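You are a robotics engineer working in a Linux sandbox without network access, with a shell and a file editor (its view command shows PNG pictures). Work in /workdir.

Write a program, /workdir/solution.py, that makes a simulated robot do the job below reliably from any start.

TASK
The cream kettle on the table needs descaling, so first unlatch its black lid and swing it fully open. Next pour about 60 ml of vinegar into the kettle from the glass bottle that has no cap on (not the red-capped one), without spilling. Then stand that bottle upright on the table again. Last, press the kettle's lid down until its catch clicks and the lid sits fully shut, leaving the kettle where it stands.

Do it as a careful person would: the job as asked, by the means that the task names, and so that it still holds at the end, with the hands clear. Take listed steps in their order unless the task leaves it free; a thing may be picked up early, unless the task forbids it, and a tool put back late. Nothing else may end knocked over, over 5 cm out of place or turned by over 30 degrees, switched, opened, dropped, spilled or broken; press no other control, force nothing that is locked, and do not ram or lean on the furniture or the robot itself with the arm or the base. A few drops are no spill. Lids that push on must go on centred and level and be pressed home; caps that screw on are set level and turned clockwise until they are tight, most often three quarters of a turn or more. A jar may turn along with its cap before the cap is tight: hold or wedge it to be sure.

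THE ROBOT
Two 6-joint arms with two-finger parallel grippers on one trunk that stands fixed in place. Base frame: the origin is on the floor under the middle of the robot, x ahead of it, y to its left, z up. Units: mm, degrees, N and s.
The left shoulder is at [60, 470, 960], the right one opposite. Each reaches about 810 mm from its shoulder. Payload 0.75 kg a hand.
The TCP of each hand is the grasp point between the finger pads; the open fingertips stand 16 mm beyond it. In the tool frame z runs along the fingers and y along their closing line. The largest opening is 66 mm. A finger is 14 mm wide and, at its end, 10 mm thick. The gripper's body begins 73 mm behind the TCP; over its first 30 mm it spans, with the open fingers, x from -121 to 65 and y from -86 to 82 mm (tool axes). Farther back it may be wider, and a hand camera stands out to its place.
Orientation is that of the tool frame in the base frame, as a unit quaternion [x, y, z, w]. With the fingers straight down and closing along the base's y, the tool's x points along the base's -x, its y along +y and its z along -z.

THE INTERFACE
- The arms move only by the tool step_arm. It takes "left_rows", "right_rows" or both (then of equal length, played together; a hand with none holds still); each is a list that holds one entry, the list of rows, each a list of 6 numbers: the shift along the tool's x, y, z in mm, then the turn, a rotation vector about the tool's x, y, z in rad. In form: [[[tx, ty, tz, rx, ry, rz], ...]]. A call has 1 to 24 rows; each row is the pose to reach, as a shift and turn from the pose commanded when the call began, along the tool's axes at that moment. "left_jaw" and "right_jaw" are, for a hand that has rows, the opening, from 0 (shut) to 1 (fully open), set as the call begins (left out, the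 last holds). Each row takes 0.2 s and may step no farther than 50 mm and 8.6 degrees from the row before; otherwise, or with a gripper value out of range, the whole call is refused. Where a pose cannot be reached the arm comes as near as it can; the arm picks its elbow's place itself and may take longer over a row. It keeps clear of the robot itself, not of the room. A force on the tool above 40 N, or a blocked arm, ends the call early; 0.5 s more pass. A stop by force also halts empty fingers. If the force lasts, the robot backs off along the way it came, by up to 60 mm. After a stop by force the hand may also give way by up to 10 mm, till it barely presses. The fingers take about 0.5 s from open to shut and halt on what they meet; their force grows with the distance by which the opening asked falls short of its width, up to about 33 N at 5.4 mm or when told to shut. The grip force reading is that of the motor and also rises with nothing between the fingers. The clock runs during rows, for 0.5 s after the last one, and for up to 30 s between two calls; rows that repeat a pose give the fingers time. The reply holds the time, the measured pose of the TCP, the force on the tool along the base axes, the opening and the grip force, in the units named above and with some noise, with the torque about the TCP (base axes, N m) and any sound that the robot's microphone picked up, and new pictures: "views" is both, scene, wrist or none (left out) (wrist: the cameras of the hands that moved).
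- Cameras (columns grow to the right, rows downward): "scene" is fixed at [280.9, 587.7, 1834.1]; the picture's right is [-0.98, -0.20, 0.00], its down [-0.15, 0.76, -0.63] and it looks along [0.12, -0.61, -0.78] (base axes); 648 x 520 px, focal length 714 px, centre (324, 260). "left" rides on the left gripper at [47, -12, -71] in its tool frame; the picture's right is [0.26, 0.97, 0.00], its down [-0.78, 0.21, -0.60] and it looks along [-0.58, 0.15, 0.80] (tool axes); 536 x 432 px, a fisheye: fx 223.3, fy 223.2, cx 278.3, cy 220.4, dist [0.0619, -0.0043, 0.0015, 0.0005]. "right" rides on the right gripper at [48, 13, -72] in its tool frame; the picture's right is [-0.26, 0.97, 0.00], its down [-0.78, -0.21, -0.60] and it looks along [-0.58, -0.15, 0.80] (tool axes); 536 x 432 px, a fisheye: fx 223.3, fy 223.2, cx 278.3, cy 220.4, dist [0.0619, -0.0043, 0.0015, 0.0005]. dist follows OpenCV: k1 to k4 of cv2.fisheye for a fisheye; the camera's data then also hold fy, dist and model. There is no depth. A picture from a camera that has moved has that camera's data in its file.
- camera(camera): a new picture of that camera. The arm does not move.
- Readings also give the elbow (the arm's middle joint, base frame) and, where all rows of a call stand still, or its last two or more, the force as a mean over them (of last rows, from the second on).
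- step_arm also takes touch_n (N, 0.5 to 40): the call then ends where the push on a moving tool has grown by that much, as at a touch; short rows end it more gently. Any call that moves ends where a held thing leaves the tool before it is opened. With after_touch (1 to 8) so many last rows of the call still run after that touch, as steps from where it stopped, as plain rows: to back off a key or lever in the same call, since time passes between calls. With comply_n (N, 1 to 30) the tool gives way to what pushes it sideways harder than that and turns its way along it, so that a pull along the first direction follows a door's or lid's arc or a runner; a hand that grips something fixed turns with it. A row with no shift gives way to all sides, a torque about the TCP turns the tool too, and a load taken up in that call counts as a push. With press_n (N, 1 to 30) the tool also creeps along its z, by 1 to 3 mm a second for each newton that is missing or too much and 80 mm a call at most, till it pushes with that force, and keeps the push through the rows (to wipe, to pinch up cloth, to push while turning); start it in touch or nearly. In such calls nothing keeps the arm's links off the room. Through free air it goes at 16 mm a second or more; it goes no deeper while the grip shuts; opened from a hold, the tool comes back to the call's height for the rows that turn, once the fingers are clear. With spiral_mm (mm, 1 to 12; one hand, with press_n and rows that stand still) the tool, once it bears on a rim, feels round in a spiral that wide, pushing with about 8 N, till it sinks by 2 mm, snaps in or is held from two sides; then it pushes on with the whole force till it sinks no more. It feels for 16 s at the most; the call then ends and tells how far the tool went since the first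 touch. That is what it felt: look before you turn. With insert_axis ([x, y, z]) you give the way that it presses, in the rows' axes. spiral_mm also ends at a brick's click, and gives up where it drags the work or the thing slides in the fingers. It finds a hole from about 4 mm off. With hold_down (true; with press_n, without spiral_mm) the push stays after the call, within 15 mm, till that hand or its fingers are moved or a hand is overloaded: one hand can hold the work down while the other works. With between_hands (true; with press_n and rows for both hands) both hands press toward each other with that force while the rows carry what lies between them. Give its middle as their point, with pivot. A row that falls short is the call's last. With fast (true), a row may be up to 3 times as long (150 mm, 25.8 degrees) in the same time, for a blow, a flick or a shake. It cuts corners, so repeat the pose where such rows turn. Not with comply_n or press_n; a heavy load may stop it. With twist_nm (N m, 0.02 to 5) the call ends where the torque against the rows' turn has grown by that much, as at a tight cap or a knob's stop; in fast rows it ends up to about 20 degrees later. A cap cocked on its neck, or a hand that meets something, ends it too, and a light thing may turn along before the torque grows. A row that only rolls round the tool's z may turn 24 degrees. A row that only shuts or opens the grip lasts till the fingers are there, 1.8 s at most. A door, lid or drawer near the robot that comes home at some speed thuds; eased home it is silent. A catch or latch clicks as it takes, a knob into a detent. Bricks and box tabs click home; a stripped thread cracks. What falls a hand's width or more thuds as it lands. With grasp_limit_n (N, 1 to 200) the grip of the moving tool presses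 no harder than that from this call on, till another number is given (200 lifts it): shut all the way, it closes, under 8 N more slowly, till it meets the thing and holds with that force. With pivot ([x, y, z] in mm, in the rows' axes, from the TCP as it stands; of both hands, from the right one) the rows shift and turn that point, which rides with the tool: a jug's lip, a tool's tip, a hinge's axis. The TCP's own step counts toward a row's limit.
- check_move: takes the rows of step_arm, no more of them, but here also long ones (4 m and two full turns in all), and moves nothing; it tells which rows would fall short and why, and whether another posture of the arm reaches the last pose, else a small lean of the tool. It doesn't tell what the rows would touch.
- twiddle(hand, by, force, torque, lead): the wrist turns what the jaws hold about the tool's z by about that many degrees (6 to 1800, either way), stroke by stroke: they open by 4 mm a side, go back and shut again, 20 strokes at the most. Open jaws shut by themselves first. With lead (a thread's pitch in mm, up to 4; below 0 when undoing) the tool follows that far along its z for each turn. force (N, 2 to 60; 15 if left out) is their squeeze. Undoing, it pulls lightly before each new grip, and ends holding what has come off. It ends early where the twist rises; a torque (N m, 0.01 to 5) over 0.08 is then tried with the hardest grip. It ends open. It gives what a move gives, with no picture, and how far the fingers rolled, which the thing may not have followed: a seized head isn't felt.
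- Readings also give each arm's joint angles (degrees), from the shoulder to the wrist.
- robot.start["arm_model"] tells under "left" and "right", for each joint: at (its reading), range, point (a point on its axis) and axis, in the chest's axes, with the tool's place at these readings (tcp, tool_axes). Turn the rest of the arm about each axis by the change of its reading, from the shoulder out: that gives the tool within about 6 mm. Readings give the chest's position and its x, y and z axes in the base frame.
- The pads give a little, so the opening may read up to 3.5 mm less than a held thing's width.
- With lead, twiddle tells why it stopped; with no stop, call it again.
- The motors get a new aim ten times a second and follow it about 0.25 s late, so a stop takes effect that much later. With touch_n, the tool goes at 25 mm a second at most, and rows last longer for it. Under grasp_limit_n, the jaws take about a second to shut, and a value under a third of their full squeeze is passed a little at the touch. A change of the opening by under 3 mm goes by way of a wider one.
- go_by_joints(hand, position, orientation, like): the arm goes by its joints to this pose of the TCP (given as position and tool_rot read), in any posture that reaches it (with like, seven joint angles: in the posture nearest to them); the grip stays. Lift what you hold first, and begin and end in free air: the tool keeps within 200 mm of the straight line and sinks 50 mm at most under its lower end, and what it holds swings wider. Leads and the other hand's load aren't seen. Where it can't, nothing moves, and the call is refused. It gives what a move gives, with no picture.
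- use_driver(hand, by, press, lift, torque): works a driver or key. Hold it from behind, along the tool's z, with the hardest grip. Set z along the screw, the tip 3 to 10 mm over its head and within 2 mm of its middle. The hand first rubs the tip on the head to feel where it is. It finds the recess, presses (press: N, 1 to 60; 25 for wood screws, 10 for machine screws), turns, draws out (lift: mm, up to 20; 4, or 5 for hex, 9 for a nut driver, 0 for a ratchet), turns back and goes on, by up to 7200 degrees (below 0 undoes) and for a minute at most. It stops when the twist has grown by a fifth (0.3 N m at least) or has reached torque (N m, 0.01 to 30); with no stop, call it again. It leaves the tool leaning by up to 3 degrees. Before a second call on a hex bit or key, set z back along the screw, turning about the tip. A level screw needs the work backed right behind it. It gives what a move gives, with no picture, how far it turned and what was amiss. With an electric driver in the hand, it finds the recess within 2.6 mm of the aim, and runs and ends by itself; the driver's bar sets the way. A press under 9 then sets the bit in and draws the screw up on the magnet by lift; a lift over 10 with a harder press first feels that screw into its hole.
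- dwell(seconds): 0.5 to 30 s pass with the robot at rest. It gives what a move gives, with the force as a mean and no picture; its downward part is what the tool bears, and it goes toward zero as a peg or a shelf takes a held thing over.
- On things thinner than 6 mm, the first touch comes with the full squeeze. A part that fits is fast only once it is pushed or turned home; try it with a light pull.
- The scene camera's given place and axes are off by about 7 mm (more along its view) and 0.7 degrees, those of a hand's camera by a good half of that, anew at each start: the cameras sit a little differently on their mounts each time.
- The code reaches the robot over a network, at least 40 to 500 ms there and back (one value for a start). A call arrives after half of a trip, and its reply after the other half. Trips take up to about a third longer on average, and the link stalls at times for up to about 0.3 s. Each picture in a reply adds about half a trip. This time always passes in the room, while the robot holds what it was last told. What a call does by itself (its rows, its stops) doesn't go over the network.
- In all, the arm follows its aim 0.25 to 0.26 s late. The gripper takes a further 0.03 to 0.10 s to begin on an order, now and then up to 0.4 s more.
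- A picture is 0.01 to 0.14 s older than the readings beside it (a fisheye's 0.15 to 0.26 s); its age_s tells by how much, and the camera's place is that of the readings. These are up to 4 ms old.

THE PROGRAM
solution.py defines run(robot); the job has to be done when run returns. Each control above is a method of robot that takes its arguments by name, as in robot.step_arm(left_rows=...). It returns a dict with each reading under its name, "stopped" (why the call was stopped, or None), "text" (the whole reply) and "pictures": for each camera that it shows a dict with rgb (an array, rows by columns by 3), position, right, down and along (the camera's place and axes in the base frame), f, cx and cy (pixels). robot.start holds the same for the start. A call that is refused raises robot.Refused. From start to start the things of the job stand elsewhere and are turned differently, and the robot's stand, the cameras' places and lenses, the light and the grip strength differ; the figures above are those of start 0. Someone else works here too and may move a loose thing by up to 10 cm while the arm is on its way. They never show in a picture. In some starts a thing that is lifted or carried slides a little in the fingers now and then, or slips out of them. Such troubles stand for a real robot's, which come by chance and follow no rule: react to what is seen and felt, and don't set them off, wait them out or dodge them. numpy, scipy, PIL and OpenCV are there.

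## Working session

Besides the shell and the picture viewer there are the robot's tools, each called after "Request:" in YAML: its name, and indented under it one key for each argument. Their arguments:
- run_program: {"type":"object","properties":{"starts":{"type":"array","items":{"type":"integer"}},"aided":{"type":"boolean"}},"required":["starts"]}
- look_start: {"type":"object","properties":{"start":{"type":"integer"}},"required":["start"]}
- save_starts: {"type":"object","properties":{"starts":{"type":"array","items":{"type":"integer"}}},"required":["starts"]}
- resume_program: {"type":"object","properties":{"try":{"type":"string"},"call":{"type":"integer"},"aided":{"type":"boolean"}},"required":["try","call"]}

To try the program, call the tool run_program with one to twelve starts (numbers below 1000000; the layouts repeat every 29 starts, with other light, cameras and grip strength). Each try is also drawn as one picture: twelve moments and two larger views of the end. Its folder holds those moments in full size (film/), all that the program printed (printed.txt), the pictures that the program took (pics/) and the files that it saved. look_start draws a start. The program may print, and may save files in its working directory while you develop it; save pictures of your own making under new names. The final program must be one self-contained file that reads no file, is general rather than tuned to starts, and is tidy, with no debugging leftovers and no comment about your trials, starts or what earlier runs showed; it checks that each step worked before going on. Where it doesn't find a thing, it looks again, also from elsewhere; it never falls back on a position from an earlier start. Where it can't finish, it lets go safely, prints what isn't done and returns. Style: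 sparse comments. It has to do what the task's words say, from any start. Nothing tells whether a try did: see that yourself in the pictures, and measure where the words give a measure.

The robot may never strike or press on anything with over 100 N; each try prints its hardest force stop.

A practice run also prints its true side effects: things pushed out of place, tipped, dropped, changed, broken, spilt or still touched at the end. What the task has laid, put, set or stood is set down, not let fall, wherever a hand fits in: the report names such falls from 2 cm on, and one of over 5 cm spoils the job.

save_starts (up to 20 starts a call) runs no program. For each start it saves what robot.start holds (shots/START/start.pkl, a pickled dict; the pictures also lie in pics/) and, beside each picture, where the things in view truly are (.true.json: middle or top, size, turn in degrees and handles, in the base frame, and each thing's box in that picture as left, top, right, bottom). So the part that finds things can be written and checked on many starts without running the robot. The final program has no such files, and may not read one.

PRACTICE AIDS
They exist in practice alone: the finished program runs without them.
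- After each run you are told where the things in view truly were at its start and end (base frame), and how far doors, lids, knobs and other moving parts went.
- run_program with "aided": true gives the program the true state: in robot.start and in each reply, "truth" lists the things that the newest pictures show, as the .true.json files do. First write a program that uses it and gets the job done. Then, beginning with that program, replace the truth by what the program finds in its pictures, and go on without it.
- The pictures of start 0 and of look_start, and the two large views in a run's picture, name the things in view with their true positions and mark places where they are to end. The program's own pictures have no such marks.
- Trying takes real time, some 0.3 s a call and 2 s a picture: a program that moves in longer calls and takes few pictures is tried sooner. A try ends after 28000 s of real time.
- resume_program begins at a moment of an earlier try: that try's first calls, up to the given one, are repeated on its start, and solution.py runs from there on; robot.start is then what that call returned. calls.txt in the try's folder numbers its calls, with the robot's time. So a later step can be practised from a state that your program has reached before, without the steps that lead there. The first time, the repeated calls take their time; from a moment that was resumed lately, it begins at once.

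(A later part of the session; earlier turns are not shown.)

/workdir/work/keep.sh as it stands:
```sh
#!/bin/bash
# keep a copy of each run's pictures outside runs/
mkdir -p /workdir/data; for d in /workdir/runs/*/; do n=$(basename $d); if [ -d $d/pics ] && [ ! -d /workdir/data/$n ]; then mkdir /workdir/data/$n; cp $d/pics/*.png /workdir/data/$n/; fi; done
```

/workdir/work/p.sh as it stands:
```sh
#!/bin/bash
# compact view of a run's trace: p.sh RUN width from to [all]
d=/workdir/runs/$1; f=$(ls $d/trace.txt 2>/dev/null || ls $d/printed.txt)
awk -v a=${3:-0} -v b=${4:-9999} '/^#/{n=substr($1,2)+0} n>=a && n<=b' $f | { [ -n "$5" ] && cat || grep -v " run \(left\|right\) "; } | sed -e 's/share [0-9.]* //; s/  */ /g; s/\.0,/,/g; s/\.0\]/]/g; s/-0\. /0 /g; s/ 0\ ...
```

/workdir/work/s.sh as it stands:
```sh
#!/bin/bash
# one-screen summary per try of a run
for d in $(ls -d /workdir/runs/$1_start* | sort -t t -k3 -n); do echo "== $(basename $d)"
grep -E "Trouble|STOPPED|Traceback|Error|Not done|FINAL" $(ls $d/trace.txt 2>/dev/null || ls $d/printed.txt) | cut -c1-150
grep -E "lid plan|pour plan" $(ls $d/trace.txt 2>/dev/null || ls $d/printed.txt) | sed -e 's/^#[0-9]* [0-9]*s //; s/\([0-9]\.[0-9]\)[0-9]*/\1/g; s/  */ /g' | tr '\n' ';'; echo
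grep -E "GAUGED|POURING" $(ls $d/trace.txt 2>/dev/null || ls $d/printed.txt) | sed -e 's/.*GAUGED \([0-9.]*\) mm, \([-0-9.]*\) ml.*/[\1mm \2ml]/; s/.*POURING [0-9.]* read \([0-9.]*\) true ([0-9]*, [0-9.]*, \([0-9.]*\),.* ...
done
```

Request:
run_program:
  starts: [24,26,27,23,15,25,10]
  aided: true

```text
start 24: the program ran to its end; ended at 524 s after 200 calls; force stops 0; side effects: none; picture: runs/025_start24/film.png
truly, at the start (base frame, mm): kettle lid middle [382.0, 170.0, 1019.0], turned to -0.0 degrees (shut 0.0, open 82.0); vinegar bottle middle [416.0, -185.0, 911.0], turned 102.0 degrees; kettle middle [408.0, 159.0, 918.0], turned -23.0 degrees; lid middle [400.0, -300.0, 828.0], turned -90.0 degrees
truly, at the end (base frame, mm): kettle lid middle [385.0, 170.0, 1019.0], turned to -0.0 degrees (shut 0.0, open 82.0); vinegar bottle middle [418.0, -184.0, 911.0], turned 103.0 degrees; kettle middle [411.0, 159.0, 918.0], turned -20.0 degrees; work table top [680.0, 200.0, 820.0], turned -90.0 degrees; lid middle [400.0, -300.0, 828.0], turned -90.0 degrees
truly, parts that move: kettle lid turns from 0 (shut) to 82 (open) degrees: -0 at the start, -0 to 82 on the way, -0 at the end; left table drawer slides from 0 (shut) to 320 (open) mm: 0 at the start, 0 to 0 on the way, 0 at the end; kettle switch turns from 0 (shut) to 14 (open) degrees: -0 at the start, -0 to -0 on the way, 0 at the end; right table drawer slides from 0 (shut) to 320 (open) mm: 0 at the start, 0 to 0 on the way, 0 at the end
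Done; poured about 63 ml.

start 26: the program ran to its end; ended at 511 s after 192 calls; force stops 0; side effects: none; picture: runs/025_start26/film.png
truly, at the start (base frame, mm): kettle lid middle [478.0, 91.0, 1019.0], turned to -0.0 degrees (shut 0.0, open 82.0); vinegar bottle middle [465.0, -222.0, 911.0], turned 77.0 degrees; kettle middle [500.0, 73.0, 918.0], turned -39.0 degrees; lid middle [500.0, -300.0, 828.0], turned -90.0 degrees
truly, at the end (base frame, mm): kettle lid middle [483.0, 89.0, 1019.0], turned to -0.0 degrees (shut 0.0, open 82.0); vinegar bottle middle [465.0, -223.0, 911.0], turned 76.0 degrees; kettle middle [506.0, 73.0, 918.0], turned -33.0 degrees; work table top [780.0, 200.0, 820.0], turned -90.0 degrees; lid middle [500.0, -300.0, 828.0], turned -90.0 degrees
truly, parts that move: kettle lid turns from 0 (shut) to 82 (open) degrees: -0 at the start, -0 to 82 on the way, -0 at the end; left table drawer slides from 0 (shut) to 320 (open) mm: 0 at the start, 0 to 0 on the way, 0 at the end; kettle switch turns from 0 (shut) to 14 (open) degrees: -0 at the start, -0 to -0 on the way, 0 at the end; right table drawer slides from 0 (shut) to 320 (open) mm: 0 at the start, 0 to 0 on the way, 0 at the end
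Done; poured about 59 ml.

start 27: the program ran to its end; ended at 537 s after 185 calls; force stops 0; side effects: none; picture: runs/025_start27/film.png
truly, at the start (base frame, mm): kettle lid middle [465.0, 97.0, 1019.0], turned to -0.0 degrees (shut 0.0, open 82.0); vinegar bottle middle [495.0, -214.0, 911.0], turned -97.0 degrees; kettle middle [493.0, 90.0, 918.0], turned -13.0 degrees; lid middle [450.0, -350.0, 828.0], turned -90.0 degrees
truly, at the end (base frame, mm): kettle lid middle [466.0, 95.0, 1019.0], turned to -0.0 degrees (shut 0.0, open 82.0); vinegar bottle middle [484.0, -216.0, 911.0], turned -69.0 degrees; kettle middle [493.0, 89.0, 918.0], turned -11.0 degrees; lid middle [450.0, -350.0, 828.0], turned -90.0 degrees
truly, parts that move: kettle lid turns from 0 (shut) to 82 (open) degrees: -0 at the start, -0 to 82 on the way, -0 at the end; left table drawer slides from 0 (shut) to 320 (open) mm: 0 at the start, 0 to 0 on the way, 0 at the end; kettle switch turns from 0 (shut) to 14 (open) degrees: -0 at the start, -0 to -0 on the way, 0 at the end; right table drawer slides from 0 (shut) to 320 (open) mm: 0 at the start, 0 to 0 on the way, 0 at the end
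Trouble: lost sight of the kettle
Done; poured about 58 ml.

start 23: the program ran to its end; ended at 1288 s after 488 calls; force stops 0; side effects: none; picture: runs/025_start23/film.png
truly, at the start (base frame, mm): kettle lid middle [438.0, 121.0, 1019.0], turned to -0.0 degrees (shut 0.0, open 82.0); vinegar bottle middle [366.0, -150.0, 911.0], turned -83.0 degrees; kettle middle [419.0, 101.0, 918.0], turned -132.0 degrees; lid middle [400.0, -300.0, 828.0], turned -90.0 degrees; kettle switch middle [331.0, 148.0, 842.0], turned to -0.0 degrees (shut 0.0, open 14.0)
truly, at the end (base frame, mm): kettle lid middle [438.0, 121.0, 1019.0], turned to -0.0 degrees (shut 0.0, open 82.0); vinegar bottle middle [368.0, -148.0, 911.0], turned -88.0 degrees; kettle middle [419.0, 100.0, 918.0], turned -131.0 degrees; lid middle [400.0, -300.0, 828.0], turned -90.0 degrees; kettle switch middle [331.0, 146.0, 842.0], turned to 0.0 degrees (shut 0.0, open 14.0)
truly, parts that move: kettle lid turns from 0 (shut) to 82 (open) degrees: -0 at the start, -0 to 82 on the way, -0 at the end; kettle switch turns from 0 (shut) to 14 (open) degrees: -0 at the start, -0 to -0 on the way, 0 at the end; right table drawer slides from 0 (shut) to 320 (open) mm: 0 at the start, 0 to 0 on the way, 0 at the end
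Trouble: the lid did not stay open
Done; poured about 68 ml.

start 15: the program ran to its end; ended at 765 s after 281 calls; force stops 0; side effects: none; picture: runs/025_start15/film.png
truly, at the start (base frame, mm): kettle lid middle [476.0, 104.0, 1019.0], turned to -0.0 degrees (shut 0.0, open 82.0); vinegar bottle middle [558.0, -151.0, 911.0], turned 161.0 degrees; kettle middle [484.0, 77.0, 918.0], turned -71.0 degrees; work table top [780.0, 100.0, 820.0], turned -90.0 degrees; lid middle [500.0, -400.0, 828.0], turned -90.0 degrees
truly, at the end (base frame, mm): kettle lid middle [472.0, 109.0, 1019.0], turned to -0.0 degrees (shut 0.0, open 82.0); vinegar bottle middle [563.0, -149.0, 911.0], turned 165.0 degrees; kettle middle [479.0, 82.0, 918.0], turned -75.0 degrees; work table top [780.0, 100.0, 820.0], turned -90.0 degrees; lid middle [500.0, -400.0, 828.0], turned -90.0 degrees
truly, parts that move: kettle lid turns from 0 (shut) to 82 (open) degrees: -0 at the start, -0 to 82 on the way, -0 at the end; left table drawer slides from 0 (shut) to 320 (open) mm: 0 at the start, 0 to 0 on the way, 0 at the end; kettle switch turns from 0 (shut) to 14 (open) degrees: -0 at the start, -0 to -0 on the way, 0 at the end; right table drawer slides from 0 (shut) to 320 (open) mm: 0 at the start, 0 to 0 on the way, 0 at the end
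Trouble: the lid did not stay open
Done; poured about 69 ml.

start 25: the program ran to its end; ended at 478 s after 189 calls; force stops 0; side effects: none; picture: runs/025_start25/film.png
truly, at the start (base frame, mm): kettle lid middle [370.0, 63.0, 1019.0], turned to -0.0 degrees (shut 0.0, open 82.0); vinegar bottle middle [447.0, -85.0, 911.0], turned -35.0 degrees; kettle middle [397.0, 70.0, 918.0], turned 15.0 degrees; lid middle [400.0, -300.0, 828.0], turned -90.0 degrees
truly, at the end (base frame, mm): kettle lid middle [370.0, 61.0, 1019.0], turned to -0.0 degrees (shut 0.0, open 82.0); vinegar bottle middle [447.0, -85.0, 911.0], turned -36.0 degrees; kettle middle [397.0, 68.0, 918.0], turned 16.0 degrees; lid middle [400.0, -300.0, 828.0], turned -90.0 degrees
truly, parts that move: kettle lid turns from 0 (shut) to 82 (open) degrees: -0 at the start, -0 to 81.9 on the way, -0 at the end; kettle switch turns from 0 (shut) to 14 (open) degrees: -0 at the start, -0 to -0 on the way, 0 at the end; right table drawer slides from 0 (shut) to 320 (open) mm: 0 at the start, 0 to 0 on the way, 0 at the end
Done; poured about 57 ml.

start 10: the program ran to its end; ended at 530 s after 161 calls; force stops 0; side effects: none; picture: runs/025_start10/film.png
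truly, at the start (base frame, mm): kettle lid middle [359.0, 25.0, 1019.0], turned to -0.0 degrees (shut 0.0, open 82.0); vinegar bottle middle [434.0, -323.0, 911.0], turned -67.0 degrees; kettle middle [373.0, 1.0, 918.0], turned -58.0 degrees; lid middle [350.0, -350.0, 828.0], turned -90.0 degrees
truly, at the end (base frame, mm): kettle lid middle [385.0, -17.0, 1076.0], turned to 81.8 degrees (shut 0.0, open 82.0); vinegar bottle middle [437.0, -323.0, 911.0], turned -65.0 degrees; kettle middle [373.0, 1.0, 918.0], turned -58.0 degrees; work table top [630.0, 150.0, 820.0], turned -90.0 degrees; lid middle [350.0, -350.0, 828.0], turned -90.0 degrees; side plate middle [595.0, -340.0, 830.0], turned -90.0 degrees; teaspoon middle [610.0, -195.0, 827.0], turned 10.0 degrees; sponge middle [630.0, -530.0, 836.0]; funnel middle [780.0, -380.0, 882.0], turned -50.0 degrees
truly, parts that move: kettle lid turns from 0 (shut) to 82 (open) degrees: -0 at the start, -0 to 82 on the way, 81.8 at the end; kettle switch turns from 0 (shut) to 14 (open) degrees: -0 at the start, -0 to -0 on the way, 0 at the end
Trouble: no free way for the right arm
Trouble: no free way for the right arm
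Trouble: no free way for the right arm
Trouble: no free way for the right arm
Trouble: no free way for the right arm
Trouble: no free way for the right arm
Trouble: no free way for the right arm
Trouble: no free way for the right arm
Trouble: no free way for the right arm
Trouble: no free way for the right arm
Trouble: no free way for the right arm
Trouble: no free way for the right arm
Trouble: no free way for the right arm
Trouble: no free way for the right arm
Not done: shutting the lid, clearing the hands
```

```bash
cd /workdir; work/keep.sh; work/s.sh 025
```

```text
== 025_start10
#79 238s Trouble: no free way for the right arm
#84 285s Trouble: no free way for the right arm
#161 499s Trouble: no free way for the right arm
#161 499s Trouble: no free way for the right arm
#161 499s Trouble: no free way for the right arm
#161 499s Trouble: no free way for the right arm
#161 499s Trouble: no free way for the right arm
#161 499s Trouble: no free way for the right arm
#161 499s Trouble: no free way for the right arm
#161 499s Trouble: no free way for the right arm
#161 499s Trouble: no free way for the right arm
#161 499s Trouble: no free way for the right arm
#161 499s Trouble: no free way for the right arm
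#161 499s Trouble: no free way for the right arm
#161 499s Not done: shutting the lid, clearing the hands
#162 499s FINAL scene level 53.6 (0.80) from 82.0: 65 ml
lid plan 16.2 right (60, 15, 180);pour plan (190, -90, 240) [ 85. 33. 67. 96. -43. -87.] 5.2;pour plan (190, -90, 240) [ 85. 33. 67. 96. -43. -87.] 5.2;pour plan (240, -90, 350) [ 67. -2. 98. -106. -25. 102.] 4.6;
[80.3mm 0.0ml] 84.06(86.5) [61.7mm 42.3ml] 85.09(87.5) [54.5mm 58.6ml] 
== 025_start15
#45 121s Trouble: the lid did not stay open
#282 764s FINAL scene level 51.4 (0.69) from 80.5: 66 ml
lid plan 19.2 right (90, 15, 180);lid plan 28.6 left (80, 25, 180);pour plan (240, -90, 350) [ 62. 23. 63. 41. 22. -42.] 5.7;lid plan 17.8 right (90, 15, 180);
[81.6mm 0.0ml] 83.53(84.5) [73.8mm 17.6ml] 86.28(87.15) [59.3mm 50.8ml] 87.22(88.1) [51.4mm 68.6ml] 
== 025_start23
#43 110s Trouble: the lid did not stay open
#486 1281s STOPPED None [ 15.  18.  61. -76.  -0.   6.] ["right hand out of reach, approached as far as the arm can: row 23 (row 23: the arm can't tak
#489 1287s FINAL scene level 52.1 (0.65) from 81.2: 66 ml
lid plan 15.9 left (90, 70, 0);lid plan 16.6 left (30, 70, 180);pour plan (70, 90, 350) [ 52. 25. 60. -57. 30. 59.] 25.3;pour plan (300, -90, 350) [ 66. 23. 64. 37. 19. -37.] 5.1;lid plan 15.0 left (90, 80, 0);
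[80.3mm 0.0ml] 83.75(84.2) [76.2mm 9.4ml] 85.54(83.25) [74.9mm 12.3ml] 87.57(86.2) [62.7mm 40.0ml] 88.0(86.85) [59.5mm 47.4ml] 89.0(87.8) [50.5mm 67.9ml] 
== 025_start24
#201 523s FINAL scene level 55.6 (0.80) from 82.5: 61 ml
lid plan 17.6 right (100, 25, 180);pour plan (190, -105, 280) [ 80. 34. 58. -58. 18. 60.] 3.9;lid plan 15.3 right (100, 20, 180);
[81.7mm 0.0ml] 83.81(86.5) [63.5mm 41.2ml] 85.16(87.5) [54.1mm 62.6ml] 
== 025_start25
#190 477s FINAL scene level 55.0 (0.70) from 80.8: 59 ml
lid plan 10.1 left (270, 25, 180);pour plan (180, -90, 260) [ 56. 2. 110. -87. -48. 72.] 3.7;lid plan 9.7 left (270, 25, 180);
[79.8mm 0.0ml] 83.64(86.5) [57.8mm 50.1ml] 84.45(87.5) [54.6mm 57.2ml] 
== 025_start26
#193 510s FINAL scene level 56.3 (0.84) from 80.8: 56 ml
lid plan 18.5 right (100, 30, 180);pour plan (190, -105, 280) [ 71. 30. 64. -66. 20. 69.] 7.8;lid plan 16.1 right (100, 25, 180);
[80.4mm 0.0ml] 84.21(85.5) [71.6mm 20.0ml] 86.8(87.5) [54.6mm 58.6ml] 
== 025_start27
#139 375s Trouble: lost sight of the kettle
#186 536s FINAL scene level 56.3 (0.72) from 80.8: 56 ml
lid plan 13.8 right (100, 15, 180);pour plan (190, -90, 260) [ 57. 18. 88. -85. -31. 78.] 3.4;lid plan 18.2 right (100, 15, 180);lid plan 16.5 right (100, 15, 180);lid plan 22.8 left (280, 15, 180);
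[80.6mm 0.0ml] 83.68(87.5) [54.9mm 58.3ml] 
```

```bash
cd /workdir; work/p.sh 025_start10 220 130 170 all | cut -c1-220 | tail -50
```

```text
#141 468s slid [-0.2 0 -0.2 0 0.1 0 ] in all [0 0 0 0 0 0.] 56.1
#142 474s run right 17 at [ 441.8 -324.1 957.1] err [ 2.1 -6.6 1.7] q [ 30. 2. 149. 23. -51. -7.] trim [ 0.1 -0.3 -0.3 0.7 -0.4 -0.1] F [-0.5 -1.7 5.8] open 56.1
#143 474s FIT load Bottle merit 0.58 support 46 x [-0.1 0.2 -0.2 0 0.4 0.2 0 0 0 0 ] setting -1.0 lid 81.8 [373, 1, 918] -58.0 0 [437, -329, 973] 0
#143 474s slid [ 0.9 0 0.1 0 -0.7 0 ] in all [0 0 0 0 0 0.] 56.1
#144 478s run right 4 at [ 441.6 -319.6 930.2] err [ 1.9 -2.1 2.8] q [ 30. 9. 149. 21. -57. -4.] trim [ 0.3 0 -0.1 0.6 -0.7 0.1] F [2.3 2.2 5.5] open 56.1
#145 479s run right 1 at [ 441.2 -319.2 929.4] err [ 1.5 -1.7 2. ] q [ 30. 9. 149. 21. -58. -4.] trim [ 0.4 0.2 -0.1 0.4 -0.9 0.4] F [ 3.5 -0.8 5.5] open 56.1
#146 480s run right 1 at [ 440.3 -318.1 928.4] err [ 0.6 -0.6 1. ] q [ 30. 9. 149. 21. -58. -4.] trim [ 0.5 0.2 0 0.4 -0.8 0.4] F [3.7 0.2 6.2] open 56.1
#147 482s run right 4 at [ 439.7 -318.5 915. ] err [0 -1. -0.4] q [ 30. 13. 149. 20. -62. -2.] trim [ 0.5 0.1 -0.1 0.4 -0.5 0.4] F [4.2 1.1 6.3] open 56.1
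#148 483s run right 1 at [ 438.8 -317.7 911.3] err [-0.9 -0.2 -1.1] q [ 30. 13. 149. 20. -62. -2.] trim [ 0.5 0.1 -0.1 0.4 -0.5 0.4] F [-0.2 -1.3 6.3] open 56.1
#149 484s run right 1 at [ 438.5 -317.5 907.6] err [-1.2 0 -1.8] q [ 30. 14. 149. 20. -63. -2.] trim [ 0.5 0.1 -0.1 0.4 -0.5 0.4] F [-3. -0.2 6.9] open 56.1
#150 485s run right 1 at [ 438.6 -317.4 905.7] err [-1.1 0.1 -0.7] q [ 30. 15. 149. 20. -63. -2.] trim [ 0.5 0.1 -0.1 0.4 -0.5 0.4] F [-5.6 -3.5 6.6] open 56.1
#151 486s run right 1 at [ 439.4 -317.5 903.8] err [-0.3 0 0.4] q [ 30. 16. 149. 20. -64. -1.] trim [ 0.5 0.1 -0.1 0.4 -0.5 0.4] F [-7.7 -4.6 6.6] open 56.1
#152 488s run right 1 at [ 440.1 -316.9 900.4] err [ 0.4 0.6 0 ] q [ 30. 17. 149. 19. -65. -1.] trim [ 0.5 0.1 -0.1 0.4 -0.5 0.4] F [-6.8 -3.2 6.9] open 56.1
#153 489s run right 1 at [ 440.2 -317.1 899. ] err [0.5 0.4 1.6] q [ 30. 17. 149. 19. -65. -1.] trim [ 0.5 0.1 -0.1 0.4 -0.5 0.4] F [-4.6 -2.5 7.3] open 56.1
#154 490s run right 1 at [ 440.1 -316.5 895.9] err [0.4 1. 1.5] q [ 30. 18. 149. 19. -66. -1.] trim [ 0.5 0.1 -0.1 0.4 -0.5 0.4] F [-6.6 -3. 8. ] open 56.1
#155 491s run right 1 at [ 440.4 -316.4 895.9] err [0.7 1.1 4.5] q [ 30. 18. 149. 19. -67. -0.] trim [ 0.5 0.1 -0.1 0.4 -0.5 0.4] F [-9.4 -2.7 7.2] open 56.0
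#156 492s run right 1 at [ 441.3 -316.4 896. ] err [1.6 1.1 7.6] q [ 30. 19. 149. 19. -68. -0.] trim [ 0.5 0.1 -0.1 0.4 -0.5 0.4] F [-7.4 -4. 13.3] open 56.0
#156 492s set down -7 [1.6 1.1 0.6] [-7.4 -4. 13.3] {'name': 'vinegar bottle', 'centre': [436, -322, 912], 'size': [58, 58, 183], 'yaw': -65, 'tilt': 0, 'foot_top_z': [820, 1003]}
#157 494s run right 1 at [ 441.9 -317.1 896. ] err [ 0.6 -0.7 0 ] q [ 30. 19. 149. 18. -68. 0.] trim [ 0.3 0.5 0.1 0.5 -0.7 0.5] F [1.7 3.2 5.6] open 56.0
#159 497s run right 3 at [ 408.7 -326.6 899.3] err [ 0.1 -2. -3.7] q [ 33. 17. 155. 22. -72. 1.] trim [ 0.3 0 0.1 0.3 -0.3 0.4] F [ 6.8 1.2 -15.1] open 65.9
#160 499s run right 5 at [ 355.3 -337.3 906.6] err [-0.4 0.7 -2.2] q [ 42. 12. 165. 30. -77. 2.] trim [ 0.1 -0.3 0.1 0.1 -0.2 0.4] F [ 7.9 3.4 -13.1] open 65.9
#161 499s FIT track Bottle merit 0.62 support 54 x [ 0.7 0 -0.4 0 0 0 0 0 0 0 ] setting 54.5 lid 81.8 [373, 1, 918] -58.0 0 [437, -323, 911] 0
#161 499s Trouble: no free way for the right arm
#161 499s STEP recover
#161 499s Trouble: no free way for the right arm
#161 499s STEP recover
#161 499s Trouble: no free way for the right arm
#161 499s STEP recover
#161 499s Trouble: no free way for the right arm
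#161 499s STEP recover
#161 499s Trouble: no free way for the right arm
#161 499s STEP recover
#161 499s Trouble: no free way for the right arm
#161 499s STEP recover
#161 499s Trouble: no free way for the right arm
#161 499s STEP recover
#161 499s Trouble: no free way for the right arm
#161 499s STEP recover
#161 499s Trouble: no free way for the right arm
#161 499s STEP recover
#161 499s Trouble: no free way for the right arm
#161 499s STEP recover
#161 499s Trouble: no free way for the right arm
#161 499s STEP recover
#161 499s Trouble: no free way for the right arm
#161 499s Not done: shutting the lid, clearing the hands
#162 499s level steps 0.535 0.104 0.0
#162 499s level steps 0.636 0.079 0.0
#162 499s FIT final Bottle merit 0.80 support 64 x [ 0.2 0.5 1.6 0 0 0.1 0.1 0 0 0 ] setting 53.6 lid 81.8 [373, 1, 918] -58.0 0 [437, -323, 911] 0
#162 499s FINAL scene level 53.6 (0.80) from 82.0: 65 ml
```

```bash
cd /workdir; cat src/b_vision.py
```

```text
# ---- Fitting outlines to pictures ----

STEP, ANY, DARK, LIGHT = range(4)
KIND, WEIGHT = 12, 13


def edges(P, along, bright=UP, kind=STEP, weight=1.0):
    """Outline rows: place, tangent, way to the brighter side, motion with the shape's setting, kind, weight."""
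    rest = [np.broadcast_to(v, (len(P), n)) for v, n in ((along, 3), (bright, 3), (0, 3), (kind, 1), (weight, 1))]
    return np.hstack([P, *rest])


def moved(T, E):
    return np.hstack([apply(T, E[:, :3]), (E[:, 3:12].reshape(-1, 3) @ T[:3, :3].T).reshape(-1, 9), E[:, 12:]])


def flanks(profile, n, eye, **kw):
    """Both sides of a surface of revolution, given as (z, r) pairs, as seen from the eye."""
    zr, t = spaced(profile, n)
    z, r, nr, nz = zr[:, 0], zr[:, 1], t[:, 0], -t[:, 1]
    c = (r - nz * (eye[2] - z) / np.maximum(nr, 1e-6)) / max(math.hypot(eye[0], eye[1]), 1e-6)
    parts = []
    for s in (-1, 1):
        a = math.atan2(eye[1], eye[0]) + s * np.arccos(np.clip(c, -1, 1))
        out = np.column_stack([np.cos(a), np.sin(a), 0 * a])
        P, N = out * r[:, None] + UP * z[:, None], out * nr[:, None] + UP * nz[:, None]
        E = edges(P, norm(np.cross(N, eye - P)), N, **kw)
        E[:, WEIGHT] *= np.abs(c) < 0.98
        parts.append(E)
    return np.vstack(parts)


def tube(centres, along, radius, eye, **kw):
    to_eye = eye - centres
    flat = to_eye - along * np.sum(to_eye * along, 1, keepdims=True)
    k = np.minimum(radius / np.linalg.norm(flat, axis=1, keepdims=True), 0.99)
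    parts = []
    for s in (-1, 1):
        N = s * norm(np.cross(along, to_eye)) * np.sqrt(1 - k * k) + norm(flat) * k
        E = edges(centres + radius * N, along, N, **kw)
        E[:, WEIGHT] *= np.linalg.norm(flat, axis=1) > 0.3 * np.linalg.norm(to_eye, axis=1)
        parts.append(E)
    return np.vstack(parts)


def sample(image, uv):
    uv = uv.astype(np.float32)
    return cv2.remap(image, uv[..., 0], uv[..., 1], cv2.INTER_LINEAR, borderMode=cv2.BORDER_REPLICATE)


def clearness(response, level, contrast):
    c = np.maximum(response, 0) / ((level + 30) * contrast)
    return c * c / (1 + c * c)


class View:
    """One picture and its lens. The camera sits at body @ mount; body is the hand, or the scene camera itself."""

    def __init__(self, pic, body=None, mount=np.eye(4)):
        self.rgb = np.asarray(pic['rgb'])[..., :3].astype(np.float32)
        self.smooth = cv2.GaussianBlur(self.rgb, (0, 0), 0.6)
        self.f, self.c = np.array([pic['f'], pic.get('fy', pic['f'])]), np.array([pic['cx'], pic['cy']])
        self.dist = pic['dist'] if pic.get('model') == 'fisheye' else None
        if body is None:
            axes = np.column_stack([pic['right'], pic['down'], pic['along']])
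            body = pose(Rotation.from_matrix(axes).as_matrix(), pic['position'])
        self.body, self.mount, self.maps = body, mount, {}
        self.usable = np.zeros(self.rgb.shape[:2], np.uint8)
        self.usable[4:-4, 4:-4] = 1

    def about(self, body, camera):
        """The same picture, with the camera at that pose and its errors reckoned about another body."""
        view = copy.copy(self)
        view.body, view.mount = body, inv(body) @ camera
        return view

    def pixels(self, P):
        """Pixels of points given in the camera's frame."""
        if self.dist is None:
            return P[..., :2] / np.maximum(P[..., 2:], 1.0) * self.f + self.c
        r = np.maximum(np.hypot(P[..., 0], P[..., 1]), 1e-9)
        t, k = np.arctan2(r, P[..., 2]), self.dist
        bent = t * (1 + t * t * (k[0] + t * t * (k[1] + t * t * (k[2] + t * t * k[3]))))
        return P[..., :2] * (bent / r)[..., None] * self.f + self.c

    def indices(self, uv):
        h, w = self.usable.shape
        return np.clip(uv[..., 1] + 0.5, 0, h - 1).astype(int), np.clip(uv[..., 0] + 0.5, 0, w - 1).astype(int)

    def shows(self, uv):
        return self.usable[self.indices(uv)] > 0

    def project(self, E):
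        """Pixels and unit normals (to the brighter side) of an outline given in the camera's frame."""
        uv = self.pixels(E[:, :3])
        t = norm(self.pixels(E[:, :3] + 0.5 * E[:, 3:6]) - uv)
        n = np.column_stack([t[:, 1], -t[:, 0]])
        side = np.sum((self.pixels(E[:, :3] + 0.5 * E[:, 6:9]) - uv) * n, 1)
        return uv, n * np.where(side < 0, -1, 1)[:, None]

    def nearest_edges(self, E, reach, contrast):
        """For each outline point: where the likeliest edge lies along its normal, and how clear it is."""
        uv, n = self.project(E)
        s = np.arange(-reach - 2, reach + 2.1, 0.5)
        across, t = uv[:, None] + s[:, None] * n[:, None], np.column_stack([-n[:, 1], n[:, 0]])
        p = sum(sample(self.smooth, across + k * t[:, None]) for k in (-1.5, 0, 1.5)) / 3
        odd, even = p[:, 5:-1] - p[:, 1:-5], 1.6 * (p[:, 3:-3] - (p[:, :-6] + p[:, 6:]) / 2)
        raw = np.choose(E[:, KIND, None].astype(int),
                        [odd.mean(2), np.sqrt((odd ** 2 + even ** 2).mean(2)), -even.mean(2), even.mean(2)])
        a, b, c = raw[:, :-2], raw[:, 1:-1], raw[:, 2:]
        where = s[4:-4] + 0.25 * np.clip((a - c) / np.minimum(a - 2 * b + c, -1e-6), -1, 1)
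        clear = clearness(b, p[:, 4:-4].mean(2), contrast) * ((b >= a) & (b > c))
        k, rows = (clear * np.exp(-1.5 * (where / reach) ** 2)).argmax(1), np.arange(len(E))
        return uv + where[rows, k, None] * n, n, clear[rows, k]

    def edge_maps(self, contrast, slack):
        """How clear an edge of each kind and of each of 16 directions lies within slack pixels."""
        if (contrast, slack) not in self.maps:
            g = cv2.GaussianBlur(self.rgb.mean(2), (0, 0), 1.0)
            gx, gy, gxx, gxy, gyy = (cv2.Sobel(g, -1, *d) / 4 for d in ((1, 0), (0, 1), (2, 0), (1, 1), (0, 2)))
            maps = np.zeros((4, 16) + g.shape, np.uint8)
            disc = cv2.getStructuringElement(cv2.MORPH_ELLIPSE, (2 * slack + 1,) * 2)
            for k in range(8):
                c, s = math.cos(k * math.pi / 8), math.sin(k * math.pi / 8)
                odd, aside = 1.3 * (gx * c + gy * s), 1.3 * np.abs(gy * c - gx * s)
                bend = 3 * (gxx * c * c + 2 * gxy * c * s + gyy * s * s)
                even = np.abs(bend) - np.abs(3 * (gxx + gyy) - bend)
                either = np.maximum(np.abs(odd) - aside, even)
                for kind, slots, response in ((STEP, [k], odd - aside), (STEP, [k + 8], -odd - aside),
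                                              (ANY, [k, k + 8], either), (DARK, [k, k + 8], even * (bend > 0)),
                                              (LIGHT, [k, k + 8], even * (bend < 0))):
                    clear = (255 * clearness(response, g, contrast)).astype(np.uint8)
                    maps[kind, slots] = cv2.blur(cv2.dilate(clear, disc), (3, 3))
            self.maps[contrast, slack] = maps
        return self.maps[contrast, slack]

    def merits(self, E, P, contrast, slack):
        """How well the outline E matches when its points are put at each of the placings P."""
        n = self.project(E)[1]
        slot = np.round(np.arctan2(n[:, 1], n[:, 0]) * 8 / math.pi).astype(int) % 16
        at = self.indices(self.pixels(P))
        w = self.usable[at] * E[:, WEIGHT]
        found = self.edge_maps(contrast, slack)[(E[:, KIND].astype(int), slot) + at] / 255
        return (found * w).sum(-1) / (0.6 * w.sum(-1) + 0.4 * E[:, WEIGHT].sum() + 1e-6)


class Fit:
    """A shape placed in a view. The unknowns: the error of the camera's body (6), the shape's slide and
    turn on the table (3) and its setting (1); spread says how far each may be off."""

    def __init__(self, view, shape, place, setting, spread, x=(0,) * 10):
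        self.view, self.shape, self.start, self.setting0 = view, shape, place, setting
        self.spread, self.x = np.maximum(spread, 1e-3), np.array(x, float)

    def placed(self, x):
        T = self.start @ pose(turn(UP, x[8]))
        T[:2, 3] += x[6:8]
        return T

    def in_body(self, x):
        return inv(self.view.body @ nudge(x)) @ self.placed(x)

    def in_camera(self, x):
        return inv(self.view.mount) @ self.in_body(x)

    place = property(lambda self: self.placed(self.x))
    held = property(lambda self: self.in_body(self.x))
    setting = property(lambda self: self.setting0 + self.x[9])

    def outline(self):
        T = self.in_camera(self.x)
        E = self.shape.outline(inv(T)[:3, 3], self.setting)
        return E[E[:, WEIGHT] > 0]

    def refine(self, reaches=(8, 6, 4, 3, 3)):
        view = self.view
        for reach in reaches:
            E, x0 = self.outline(), self.x.copy()
            seen = moved(self.in_camera(x0), E)
            weight = E[:, WEIGHT] * view.shows(view.pixels(seen[:, :3]))
            target, n, clear = view.nearest_edges(seen, reach, self.shape.contrast)

            def misses(x):
                P = apply(self.in_camera(x), E[:, :3] + (x[9] - x0[9]) * E[:, 9:12])
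                return np.sum((view.pixels(P) - target) * n, 1)

            r = misses(x0)
            J = np.column_stack([(misses(x0 + 0.01 * d) - r) / 0.01 for d in np.eye(10)])
            dx, prior = np.zeros(10), (0.6 + reach / 4) ** 2 / self.spread ** 2
            for scale in (reach / 2, reach / 3, reach / 4, reach / 5, reach / 5):
                w = weight * clear / (1 + ((r + J @ dx) / scale) ** 2)
                H = J.T @ (J * w[:, None]) + np.diag(prior)
                dx = -np.linalg.solve(H, J.T @ (w * r) + prior * x0)
            self.x = x0 + dx
        self.support = weight @ (clear * np.exp(-0.5 * (r + J @ dx) ** 2))
        self.share = self.support / (weight.sum() + 5)
        self.merit = self.support / (0.6 * weight.sum() + 0.4 * E[:, WEIGHT].sum() + 5) \
            - 0.002 * np.sum((self.x / self.spread) ** 2)
        self.covariance = np.linalg.inv(H) * (0.6 + reach / 4) ** 2
        return self

    def search(self, keep=4, tries=6000):
        """Draw placings within the spread, then refine the likeliest of them."""
        E, T = self.outline(), self.in_camera(self.x)
        seen = moved(T, E)
        J = np.stack([(apply(self.in_camera(self.x + 0.01 * d), E[:, :3] + 0.01 * d[9] * E[:, 9:12]) - seen[:, :3]) * 100
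                      for d in np.eye(10)])
        rng = np.random.default_rng(0)
        xs = rng.normal(size=(tries, 10)) * self.spread * 1.2
        seeds = np.zeros((1, 10))
        for slack, count, narrow in ((5, 40, 0.25), (3, 4 * keep, 0)):
            xs = np.vstack([xs, seeds])
            P = (seen[:, :3] + np.tensordot(xs, J, 1)).astype(np.float32)
            merit = self.view.merits(seen, P, self.shape.contrast, slack) - 0.002 * np.sum((xs / self.spread) ** 2, 1)
            seeds = xs[np.argsort(-merit)[:count]]
            xs = (seeds + rng.normal(size=(tries // 2 // count, count, 10)) * self.spread * narrow).reshape(-1, 10)
        chosen = []
        for x in seeds:
            uv = self.view.pixels(seen[:, :3] + np.tensordot(x, J, 1))
            if len(chosen) < keep and all(np.abs(uv - other).mean() > 2.5 for _, other in chosen):
                chosen.append((x, uv))
        fits = [Fit(self.view, self.shape, self.start, self.setting0, self.spread, self.x + x).refine((12, 8, 6, 4, 3, 3))
                for x in [x for x, _ in chosen] + [0]]
        return max(fits, key=lambda fit: fit.merit)


def scan(view, shape, setting, low, high, height, step, slack, keep, yaw=0.0):
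    """The likeliest places for a shape that stands at that height anywhere between two corners."""
    camera = inv(view.body @ view.mount)
    span = np.arange(-45, 45, step) + step / 2
    offsets = np.stack(np.meshgrid(span, span, [0]), -1).reshape(-1, 3)
    places, merits = [], []
    for x in np.arange(low[0] + 45, high[0] + 45, 90):
        for y in np.arange(low[1] + 45, high[1] + 45, 90):
            T = camera @ pose(turn(UP, yaw), [x, y, height])
            if view.shows(view.pixels(apply(T, [[0, 0, 0], [0, 0, 100], [0, 0, 200]]))).any():
                E = shape.outline(inv(T)[:3, 3], setting)
                E = moved(T, E[E[:, WEIGHT] > 0])
                merits += list(view.merits(E, E[:, :3] + (offsets @ camera[:3, :3].T)[:, None], shape.contrast, slack))
                places += list(offsets + [x, y, height])
    places, merits, best = np.array(places), np.array(merits), []
    while len(best) < keep and len(merits) and merits.max() > 0:
        best.append((places[merits.argmax()], merits.max()))
        merits[np.linalg.norm(places - best[-1][0], axis=1) < 25] = 0
    return best
```

```bash
cd /workdir; cat src/c_shapes.py src/d_find.py
```

```text
# ---- The things, each in its own frame with the origin on the table ----

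TABLE = 820.0
HINGE, KNOB, OPEN = np.array([58.0, 0, 199.0]), np.array([-14.5, 0, 220.5]), 82.0


def lid_frame(deg):
    return pose(p=HINGE) @ pose(turn(Y, deg)) @ pose(p=-HINGE)


def facing(E, eye):
    return np.sum(norm(E[:, :2]) * norm(eye - E[:, :3])[:, :2], 1)


class Kettle:
    """x points to the handle; the setting is the lid's angle."""
    name, contrast = 'kettle', 0.2
    wall = np.array([[16, 78.1], [30, 77.8], [60, 74.5], [100, 70.1], [140, 65.9], [170, 61.7], [190, 58.6]])
    dome = np.array([[199.3, 56.2], [204.5, 45], [207.6, 30], [208.8, 15]])
    handle = np.insert([[66, 179.4], [100.3, 177.4], [111, 175], [117.8, 169.2], [120.5, 160.1], [126, 77.4],
                        [124.7, 62.2], [118.4, 51.2], [107.1, 44.6], [84, 37.1]], 1, 0, axis=1)
    knob = np.array([-13.8, 0, 0])

    @classmethod
    def marks(cls, eye):
        """The black foot and the water gauge."""
        band, t, out = circle(78.4, 15.5, 44)
        z = np.linspace(39.3, 137.2, 7)
        r = np.interp(z, *cls.wall.T) + 0.5
        gauge = []
        for s, end in ((-1, 33.3), (1, 143.2)):
            P = np.column_stack([np.sqrt(r * r - 12.2 ** 2), 0 * z + s * 12.2, z])
            gauge += [edges(P, norm(np.gradient(P, axis=0)), s * Y),
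                      edges(*circle(np.interp(end, *cls.wall.T) + 0.5, end, 2, -5, 5)[:2], UP * s)]
        E = np.vstack([edges(band, t, UP - 0.3 * out), edges(circle(77.4, 0, 44)[0], t, 0.3 * out - UP),
                       moved(pose(turn(UP, -102.4)), np.vstack(gauge))])
        E[:, WEIGHT] *= facing(E, eye) > -0.05 - 0.1 * (E[:, 2] > 5)
        return E

    @classmethod
    def body(cls, eye, deg):
        sides = flanks(cls.wall, 14, eye, kind=ANY)
        sides[:, WEIGHT] *= (sides[:, 2] < 150) | (sides[:, 0] > -40)
        a = np.linspace(-180, 180, 181)
        r = np.interp(np.abs(a), [0, 3, 6, 12, 18, 26, 34, 42, 55], [80.1, 79, 76.2, 70, 64.9, 59.9, 58.1, 57.4, 58.9])
        rim = np.column_stack([-r * np.cos(np.radians(a)), r * np.sin(np.radians(a)), 189.8 + 0.187 * (r - 58.9)])
        lip = edges(*spaced(rim, 48), kind=ANY, weight=0.6)
        lip[:, WEIGHT] *= lip[:, 0] < (50 if deg > 10 else -36)
        return np.vstack([sides, tube(*spaced(cls.handle, 24), 11.1, eye), lip])

    @classmethod
    def lid(cls, eye):
        """The plate and the knob, in the lid's frame."""
        top = flanks(cls.dome, 8, eye)
        top[:, WEIGHT] *= top[:, 0] > -39.9
        plate = np.vstack([tube(*circle(56.2, 196.5, 36, -135.2, 135.2)[:2], 2.8, eye), top,
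                           tube(*spaced([[-39.9, -39.6, 196.5], [-39.9, 39.6, 196.5]], 9), 2.8, eye)])
        head = np.vstack([tube(*circle(7.2, 220.1, 14)[:2], 4.5, eye - cls.knob, kind=ANY),
                          flanks([[212, 5.2], [217, 5.2]], 2, eye - cls.knob)])
        return plate, moved(pose(p=cls.knob), head)

    @classmethod
    def outline(cls, eye, deg):
        L, marks = lid_frame(deg), cls.marks(eye)
        plate, head = cls.lid(apply(inv(L), eye))
        lid = np.vstack([plate, head])
        lid[:, 9:12] = np.cross(Y, lid[:, :3] - HINGE) * math.pi / 180
        E, heads = np.vstack([marks, cls.body(eye, deg), moved(L, lid)]), slice(-len(head), None)

        # Along each line of sight: drop the edges that are hidden, or black on black.
        start = E[:, :3] + 1.5 * norm(E[:, 6:9])
        start[:len(marks)] = marks[:, :3] + 2 * norm(marks[:, :3] * [1, 1, 0])
        t = np.r_[np.arange(-120, -10, 5), np.arange(-10, 10, 2), np.arange(10, 160, 5)]
        Q = start[:, None] + t[:, None] * norm(eye - start)[:, None]
        cream = to_revolved(Q, np.vstack([[0, 76.4], cls.wall, [193, 57]])) < -0.5
        cream &= (Q[..., 2] < 150) | (np.hypot(Q[..., 0], Q[..., 1]) > 53)
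        P = apply(inv(L), Q)
        black = (to_revolved(P, np.vstack([[193.7, 56.2], [196.5, 59], cls.dome])) < 0) & (P[..., 0] > -42.7)
        black |= to_polyline(Q, np.vstack([[55, 0, 180], cls.handle[1:-1], [72, 0, 38]])) < 10.1
        black |= to_polyline(Q, [HINGE - 15 * Y, HINGE + 15 * Y]) < 5
        cap = np.hypot(np.maximum(np.hypot(P[..., 0] - cls.knob[0], P[..., 1]) - 7.2, 0), P[..., 2] - 220.1) < 4.5
        behind = (black | cap)[:, t < 0] & (np.cumsum(cream[:, t < 0][:, ::-1], 1)[:, ::-1] == 0)
        behind[:len(marks)], behind[heads] = False, cap[heads, t < 0]
        E[heads, WEIGHT] *= np.where(black[heads].any(1), 0.5, 1)
        E[:, WEIGHT] *= ~(cream | black | cap)[:, t >= 0].any(1) & ~behind.any(1)
        return E


class Bottle:
    """The setting is the height of the vinegar; below zero, the vinegar is left out."""
    name, contrast, bore = 'bottle', 0.07, 26.9
    wall = [[4, 28.2], [103.6, 28.2], [120, 23.9], [135, 18.2], [150, 13.4], [160, 13.2]]

    @classmethod
    def outline(cls, eye, level):
        sides = [flanks(cls.wall, 22, eye, kind=ANY, weight=0.7),
                 flanks([[168, 13.1], [181, 13.1]], 2, eye, kind=ANY, weight=0.7)]
        if eye[2] > 230:
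            lip = edges(*circle(13.1, 183, 16)[:2], kind=DARK)
            ring = edges(*circle(15.4, 166.8, 20)[:2], kind=LIGHT, weight=1.5)
        else:
            lip = edges(*circle(13.1, 183, 16)[:2], kind=ANY, weight=0.4 if eye[2] < 90 else 1)
            ring = edges(*circle(17, 165, 28)[:2], kind=ANY, weight=2 if eye[2] < 90 else 1)
        foot = edges(*circle(27.3, 1.3, 24)[:2], kind=ANY, weight=0.7)
        surface = edges(*circle(cls.bore, level, 32))
        surface[:, 9:12] = UP
        ring[:, WEIGHT] *= facing(ring, eye) > -0.3
        foot[:, WEIGHT] *= facing(foot, eye) > 0
        surface[:, WEIGHT] *= level > 0 and norm(eye - UP * level)[2] > 0.15
        return np.vstack(sides + [lip, ring, foot, surface])


# ---- The hands ----

MOUNT = {side: pose(Rotation.from_matrix([[0.256 * k, -0.7758, -0.5769], [0.9667, 0.2054 * k, 0.1526 * k],
                                          [0, -0.5967, 0.8025]]).as_matrix(), [48.2, -12.7 * k, -72.5])
         for side, k in (('left', 1), ('right', -1))}


def on_finger(s, opening, x, z, out=0.0):
    return [x, s * (opening / 2 + out + 0.085 * (16 - z)), z]


class Fingers:
    """The fingers' edges as the hand's own camera sees them; the setting is the opening."""
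    contrast = 0.6

    @staticmethod
    def outline(eye, opening):
        parts = []
        for s in (-1, 1):
            pieces = [((-1.6, 16.1), (-22.9, -48), [-1, -s / 2, 0], 16), ((8.8, 16.1), (-1.6, 16.1), [0, -0.3 * s, 1], 3)]
            if s * eye[1] < 0:
                pieces += [((8.8, 16.1), (22.2, -30), [1, 0, 0.3], 12), ((4, -56), (16, -56), UP, 4)]
            else:
                pieces += [((8.8, 16.1), (22.2, -30, 5), [1, s / 2, 0.5], 12)]
            parts += [edges(*spaced([on_finger(s, opening, *a), on_finger(s, opening, *b)], n), bright)
                      for a, b, bright, n in pieces]
        return np.vstack(parts)


def hand_view(pic, tool, mount, opening):
    """A hand camera's picture, less what the fingers and the lens's border hide."""
    view = View(pic, tool, mount)
    free = cv2.circle(np.zeros_like(view.usable), tuple(int(c) for c in view.c), 262, 1, -1)
    shape = [(8.8, 16, 2), (22, -30, 8), (27, -40, 16), (30, -50, 22), (24, -72, 24), (-22, -72, 0), (-23, -48, 0), (-1.6, 16, 0)]
    for s in (-1, 1):
        for deep in (0, 1):
            corners = [on_finger(s, opening, x, z, out * deep) for x, z, out in shape + shape[:1]]
            uv = view.pixels(apply(inv(mount), spaced(corners, 150)[0]))
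            cv2.fillPoly(free, [uv.round().astype(np.int32)], 0)
    view.usable &= cv2.erode(free, np.ones((9, 9), np.uint8))
    return view


def fit_mount(side, pic, opening):
    """Where the camera truly sits on the hand, from the fingers in its picture."""
    fit = Fit(View(pic, MOUNT[side]), Fingers, np.eye(4), opening, [3, 2, 5, 0.35, 0.35, 0.35, 0, 0, 0, 0])
    return inv(fit.search(tries=2000).held)


# ---- Finding the things anywhere on the table ----

REGION = np.array([[200.0, -540.0], [740.0, 450.0]])
SCENE_ERROR, HAND_ERROR = [5, 5, 9, 0.5, 0.5, 0.5], [8, 8, 8, 3, 3, 3]
LEAST, LIKELY, SURE = 0.15, 0.25, 0.33
FULL = 80.5


def merit(fit):
    return fit.merit if fit else -1.0


def body_error(view):
    return SCENE_ERROR if view.dist is None else HAND_ERROR


def find_kettle(view, lid=0.0, region=REGION):
    fits = []
    for p, _ in scan(view, Kettle, lid, *region, TABLE, 7.5, 4, 3):
        turns = [(scan(view, Kettle, lid, p - 45, p + 44, TABLE, 4.5, 3, 1, yaw), yaw) for yaw in range(0, 360, 15)]
        for _, place, yaw in sorted([(-best[0][1], tuple(best[0][0]), yaw) for best, yaw in turns if best])[:2]:
            fits.append(Fit(view, Kettle, pose(turn(UP, yaw), place), lid, body_error(view) + [15, 15, 10, 0]).refine())
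    best = max(fits, key=merit, default=None)
    return best and Fit(view, Kettle, best.place, lid, body_error(view) + [4, 4, 6, 0]).search()


def lid_seen(fit, expected):
    """Shut or open, by the edges that only one of the two states has. The expected state wins when in doubt."""
    view, clear = fit.view, []
    for deg in (0.0, OPEN):
        E = Fit(view, Kettle, fit.start, deg, fit.spread, [*fit.x[:9], 0]).outline()
        x, y, z = apply(inv(lid_frame(deg)), E[:, :3]).T
        own = x < 35 if deg else (z > 203) | (x < -36) & (np.abs(y) < 30)
        E = moved(fit.in_camera(fit.x), E[own & E[:, 9:12].any(1)])
        weight = E[:, WEIGHT] * view.shows(view.pixels(E[:, :3]))
        clear.append(weight @ view.nearest_edges(E, 4, Kettle.contrast)[2] / (weight.sum() + 2) if len(E) else 0)
    trace('lid edges', np.round(clear, 2))
    return expected if abs(clear[1] - clear[0]) < 0.12 else OPEN * (clear[1] > clear[0])


def capped(fit):
    top = np.vstack([circle(r, z, 6)[0] for r in (4, 10) for z in (172, 180)])
    uv = fit.view.pixels(apply(fit.in_camera(fit.x), top))
    rgb = sample(fit.view.smooth, uv[None])[0][fit.view.shows(uv)]
    return np.sum(rgb[:, 0] > 1.5 * rgb[:, 1:].max(1) + 10) > 5


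def find_bottle(view, level=FULL, region=REGION):
    fits = [Fit(view, Bottle, pose(p=p), level, body_error(view) + [8, 8, 0, 3]).refine((4, 3, 3, 2, 2))
            for p, _ in scan(view, Bottle, level, *region, TABLE, 3, 2, 8)]
    return max((fit for fit in fits if not capped(fit)), key=merit, default=None)


def vinegar_level(fit):
    """The height of the vinegar, from the rim of its blue-tinted surface; None where that is unclear."""
    view, T, levels = fit.view, fit.in_camera(fit.x), np.arange(10, 100, 0.5)
    rgb, near = cv2.GaussianBlur(view.rgb, (0, 0), 0.8) + 12, bearing(inv(T)[:3, 3])
    blueness = np.log(rgb[..., 1:].mean(2) / rgb[..., 0])

    def along(radius, middle):
        arcs = circle(radius, 0, 24, middle - 60, middle + 60)[0] + levels[:, None, None] * UP
        return sample(blueness, view.pixels(apply(T, arcs)))

    plain = np.median([along(40, near), along(40, near + 180), along(20, near + 180)])
    front, back = (along(Bottle.bore, middle) - plain for middle in (near, near + 180))
    label = np.convolve(np.median(front[(levels > 42) & (levels < 76)], 0) < -0.05, [1, 1, 1], 'same') > 0
    front, back = np.clip([front, back], 0, 0.08) / 0.08
    steps = ((front[8:] - front[:-8]) * ~label + back[:-8] - back[8:]).mean(1)
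    peak = np.abs(np.arange(len(steps)) - steps.argmax()) < 14
    trace('level steps', steps.max().round(3), steps[~peak].max().round(3), label.mean().round(2))
    if steps.max() > max(0.3, 1.6 * steps[~peak].max()):
        return np.average(levels[4:-4], weights=np.maximum(steps - 0.6 * steps.max(), 0) * peak)
```

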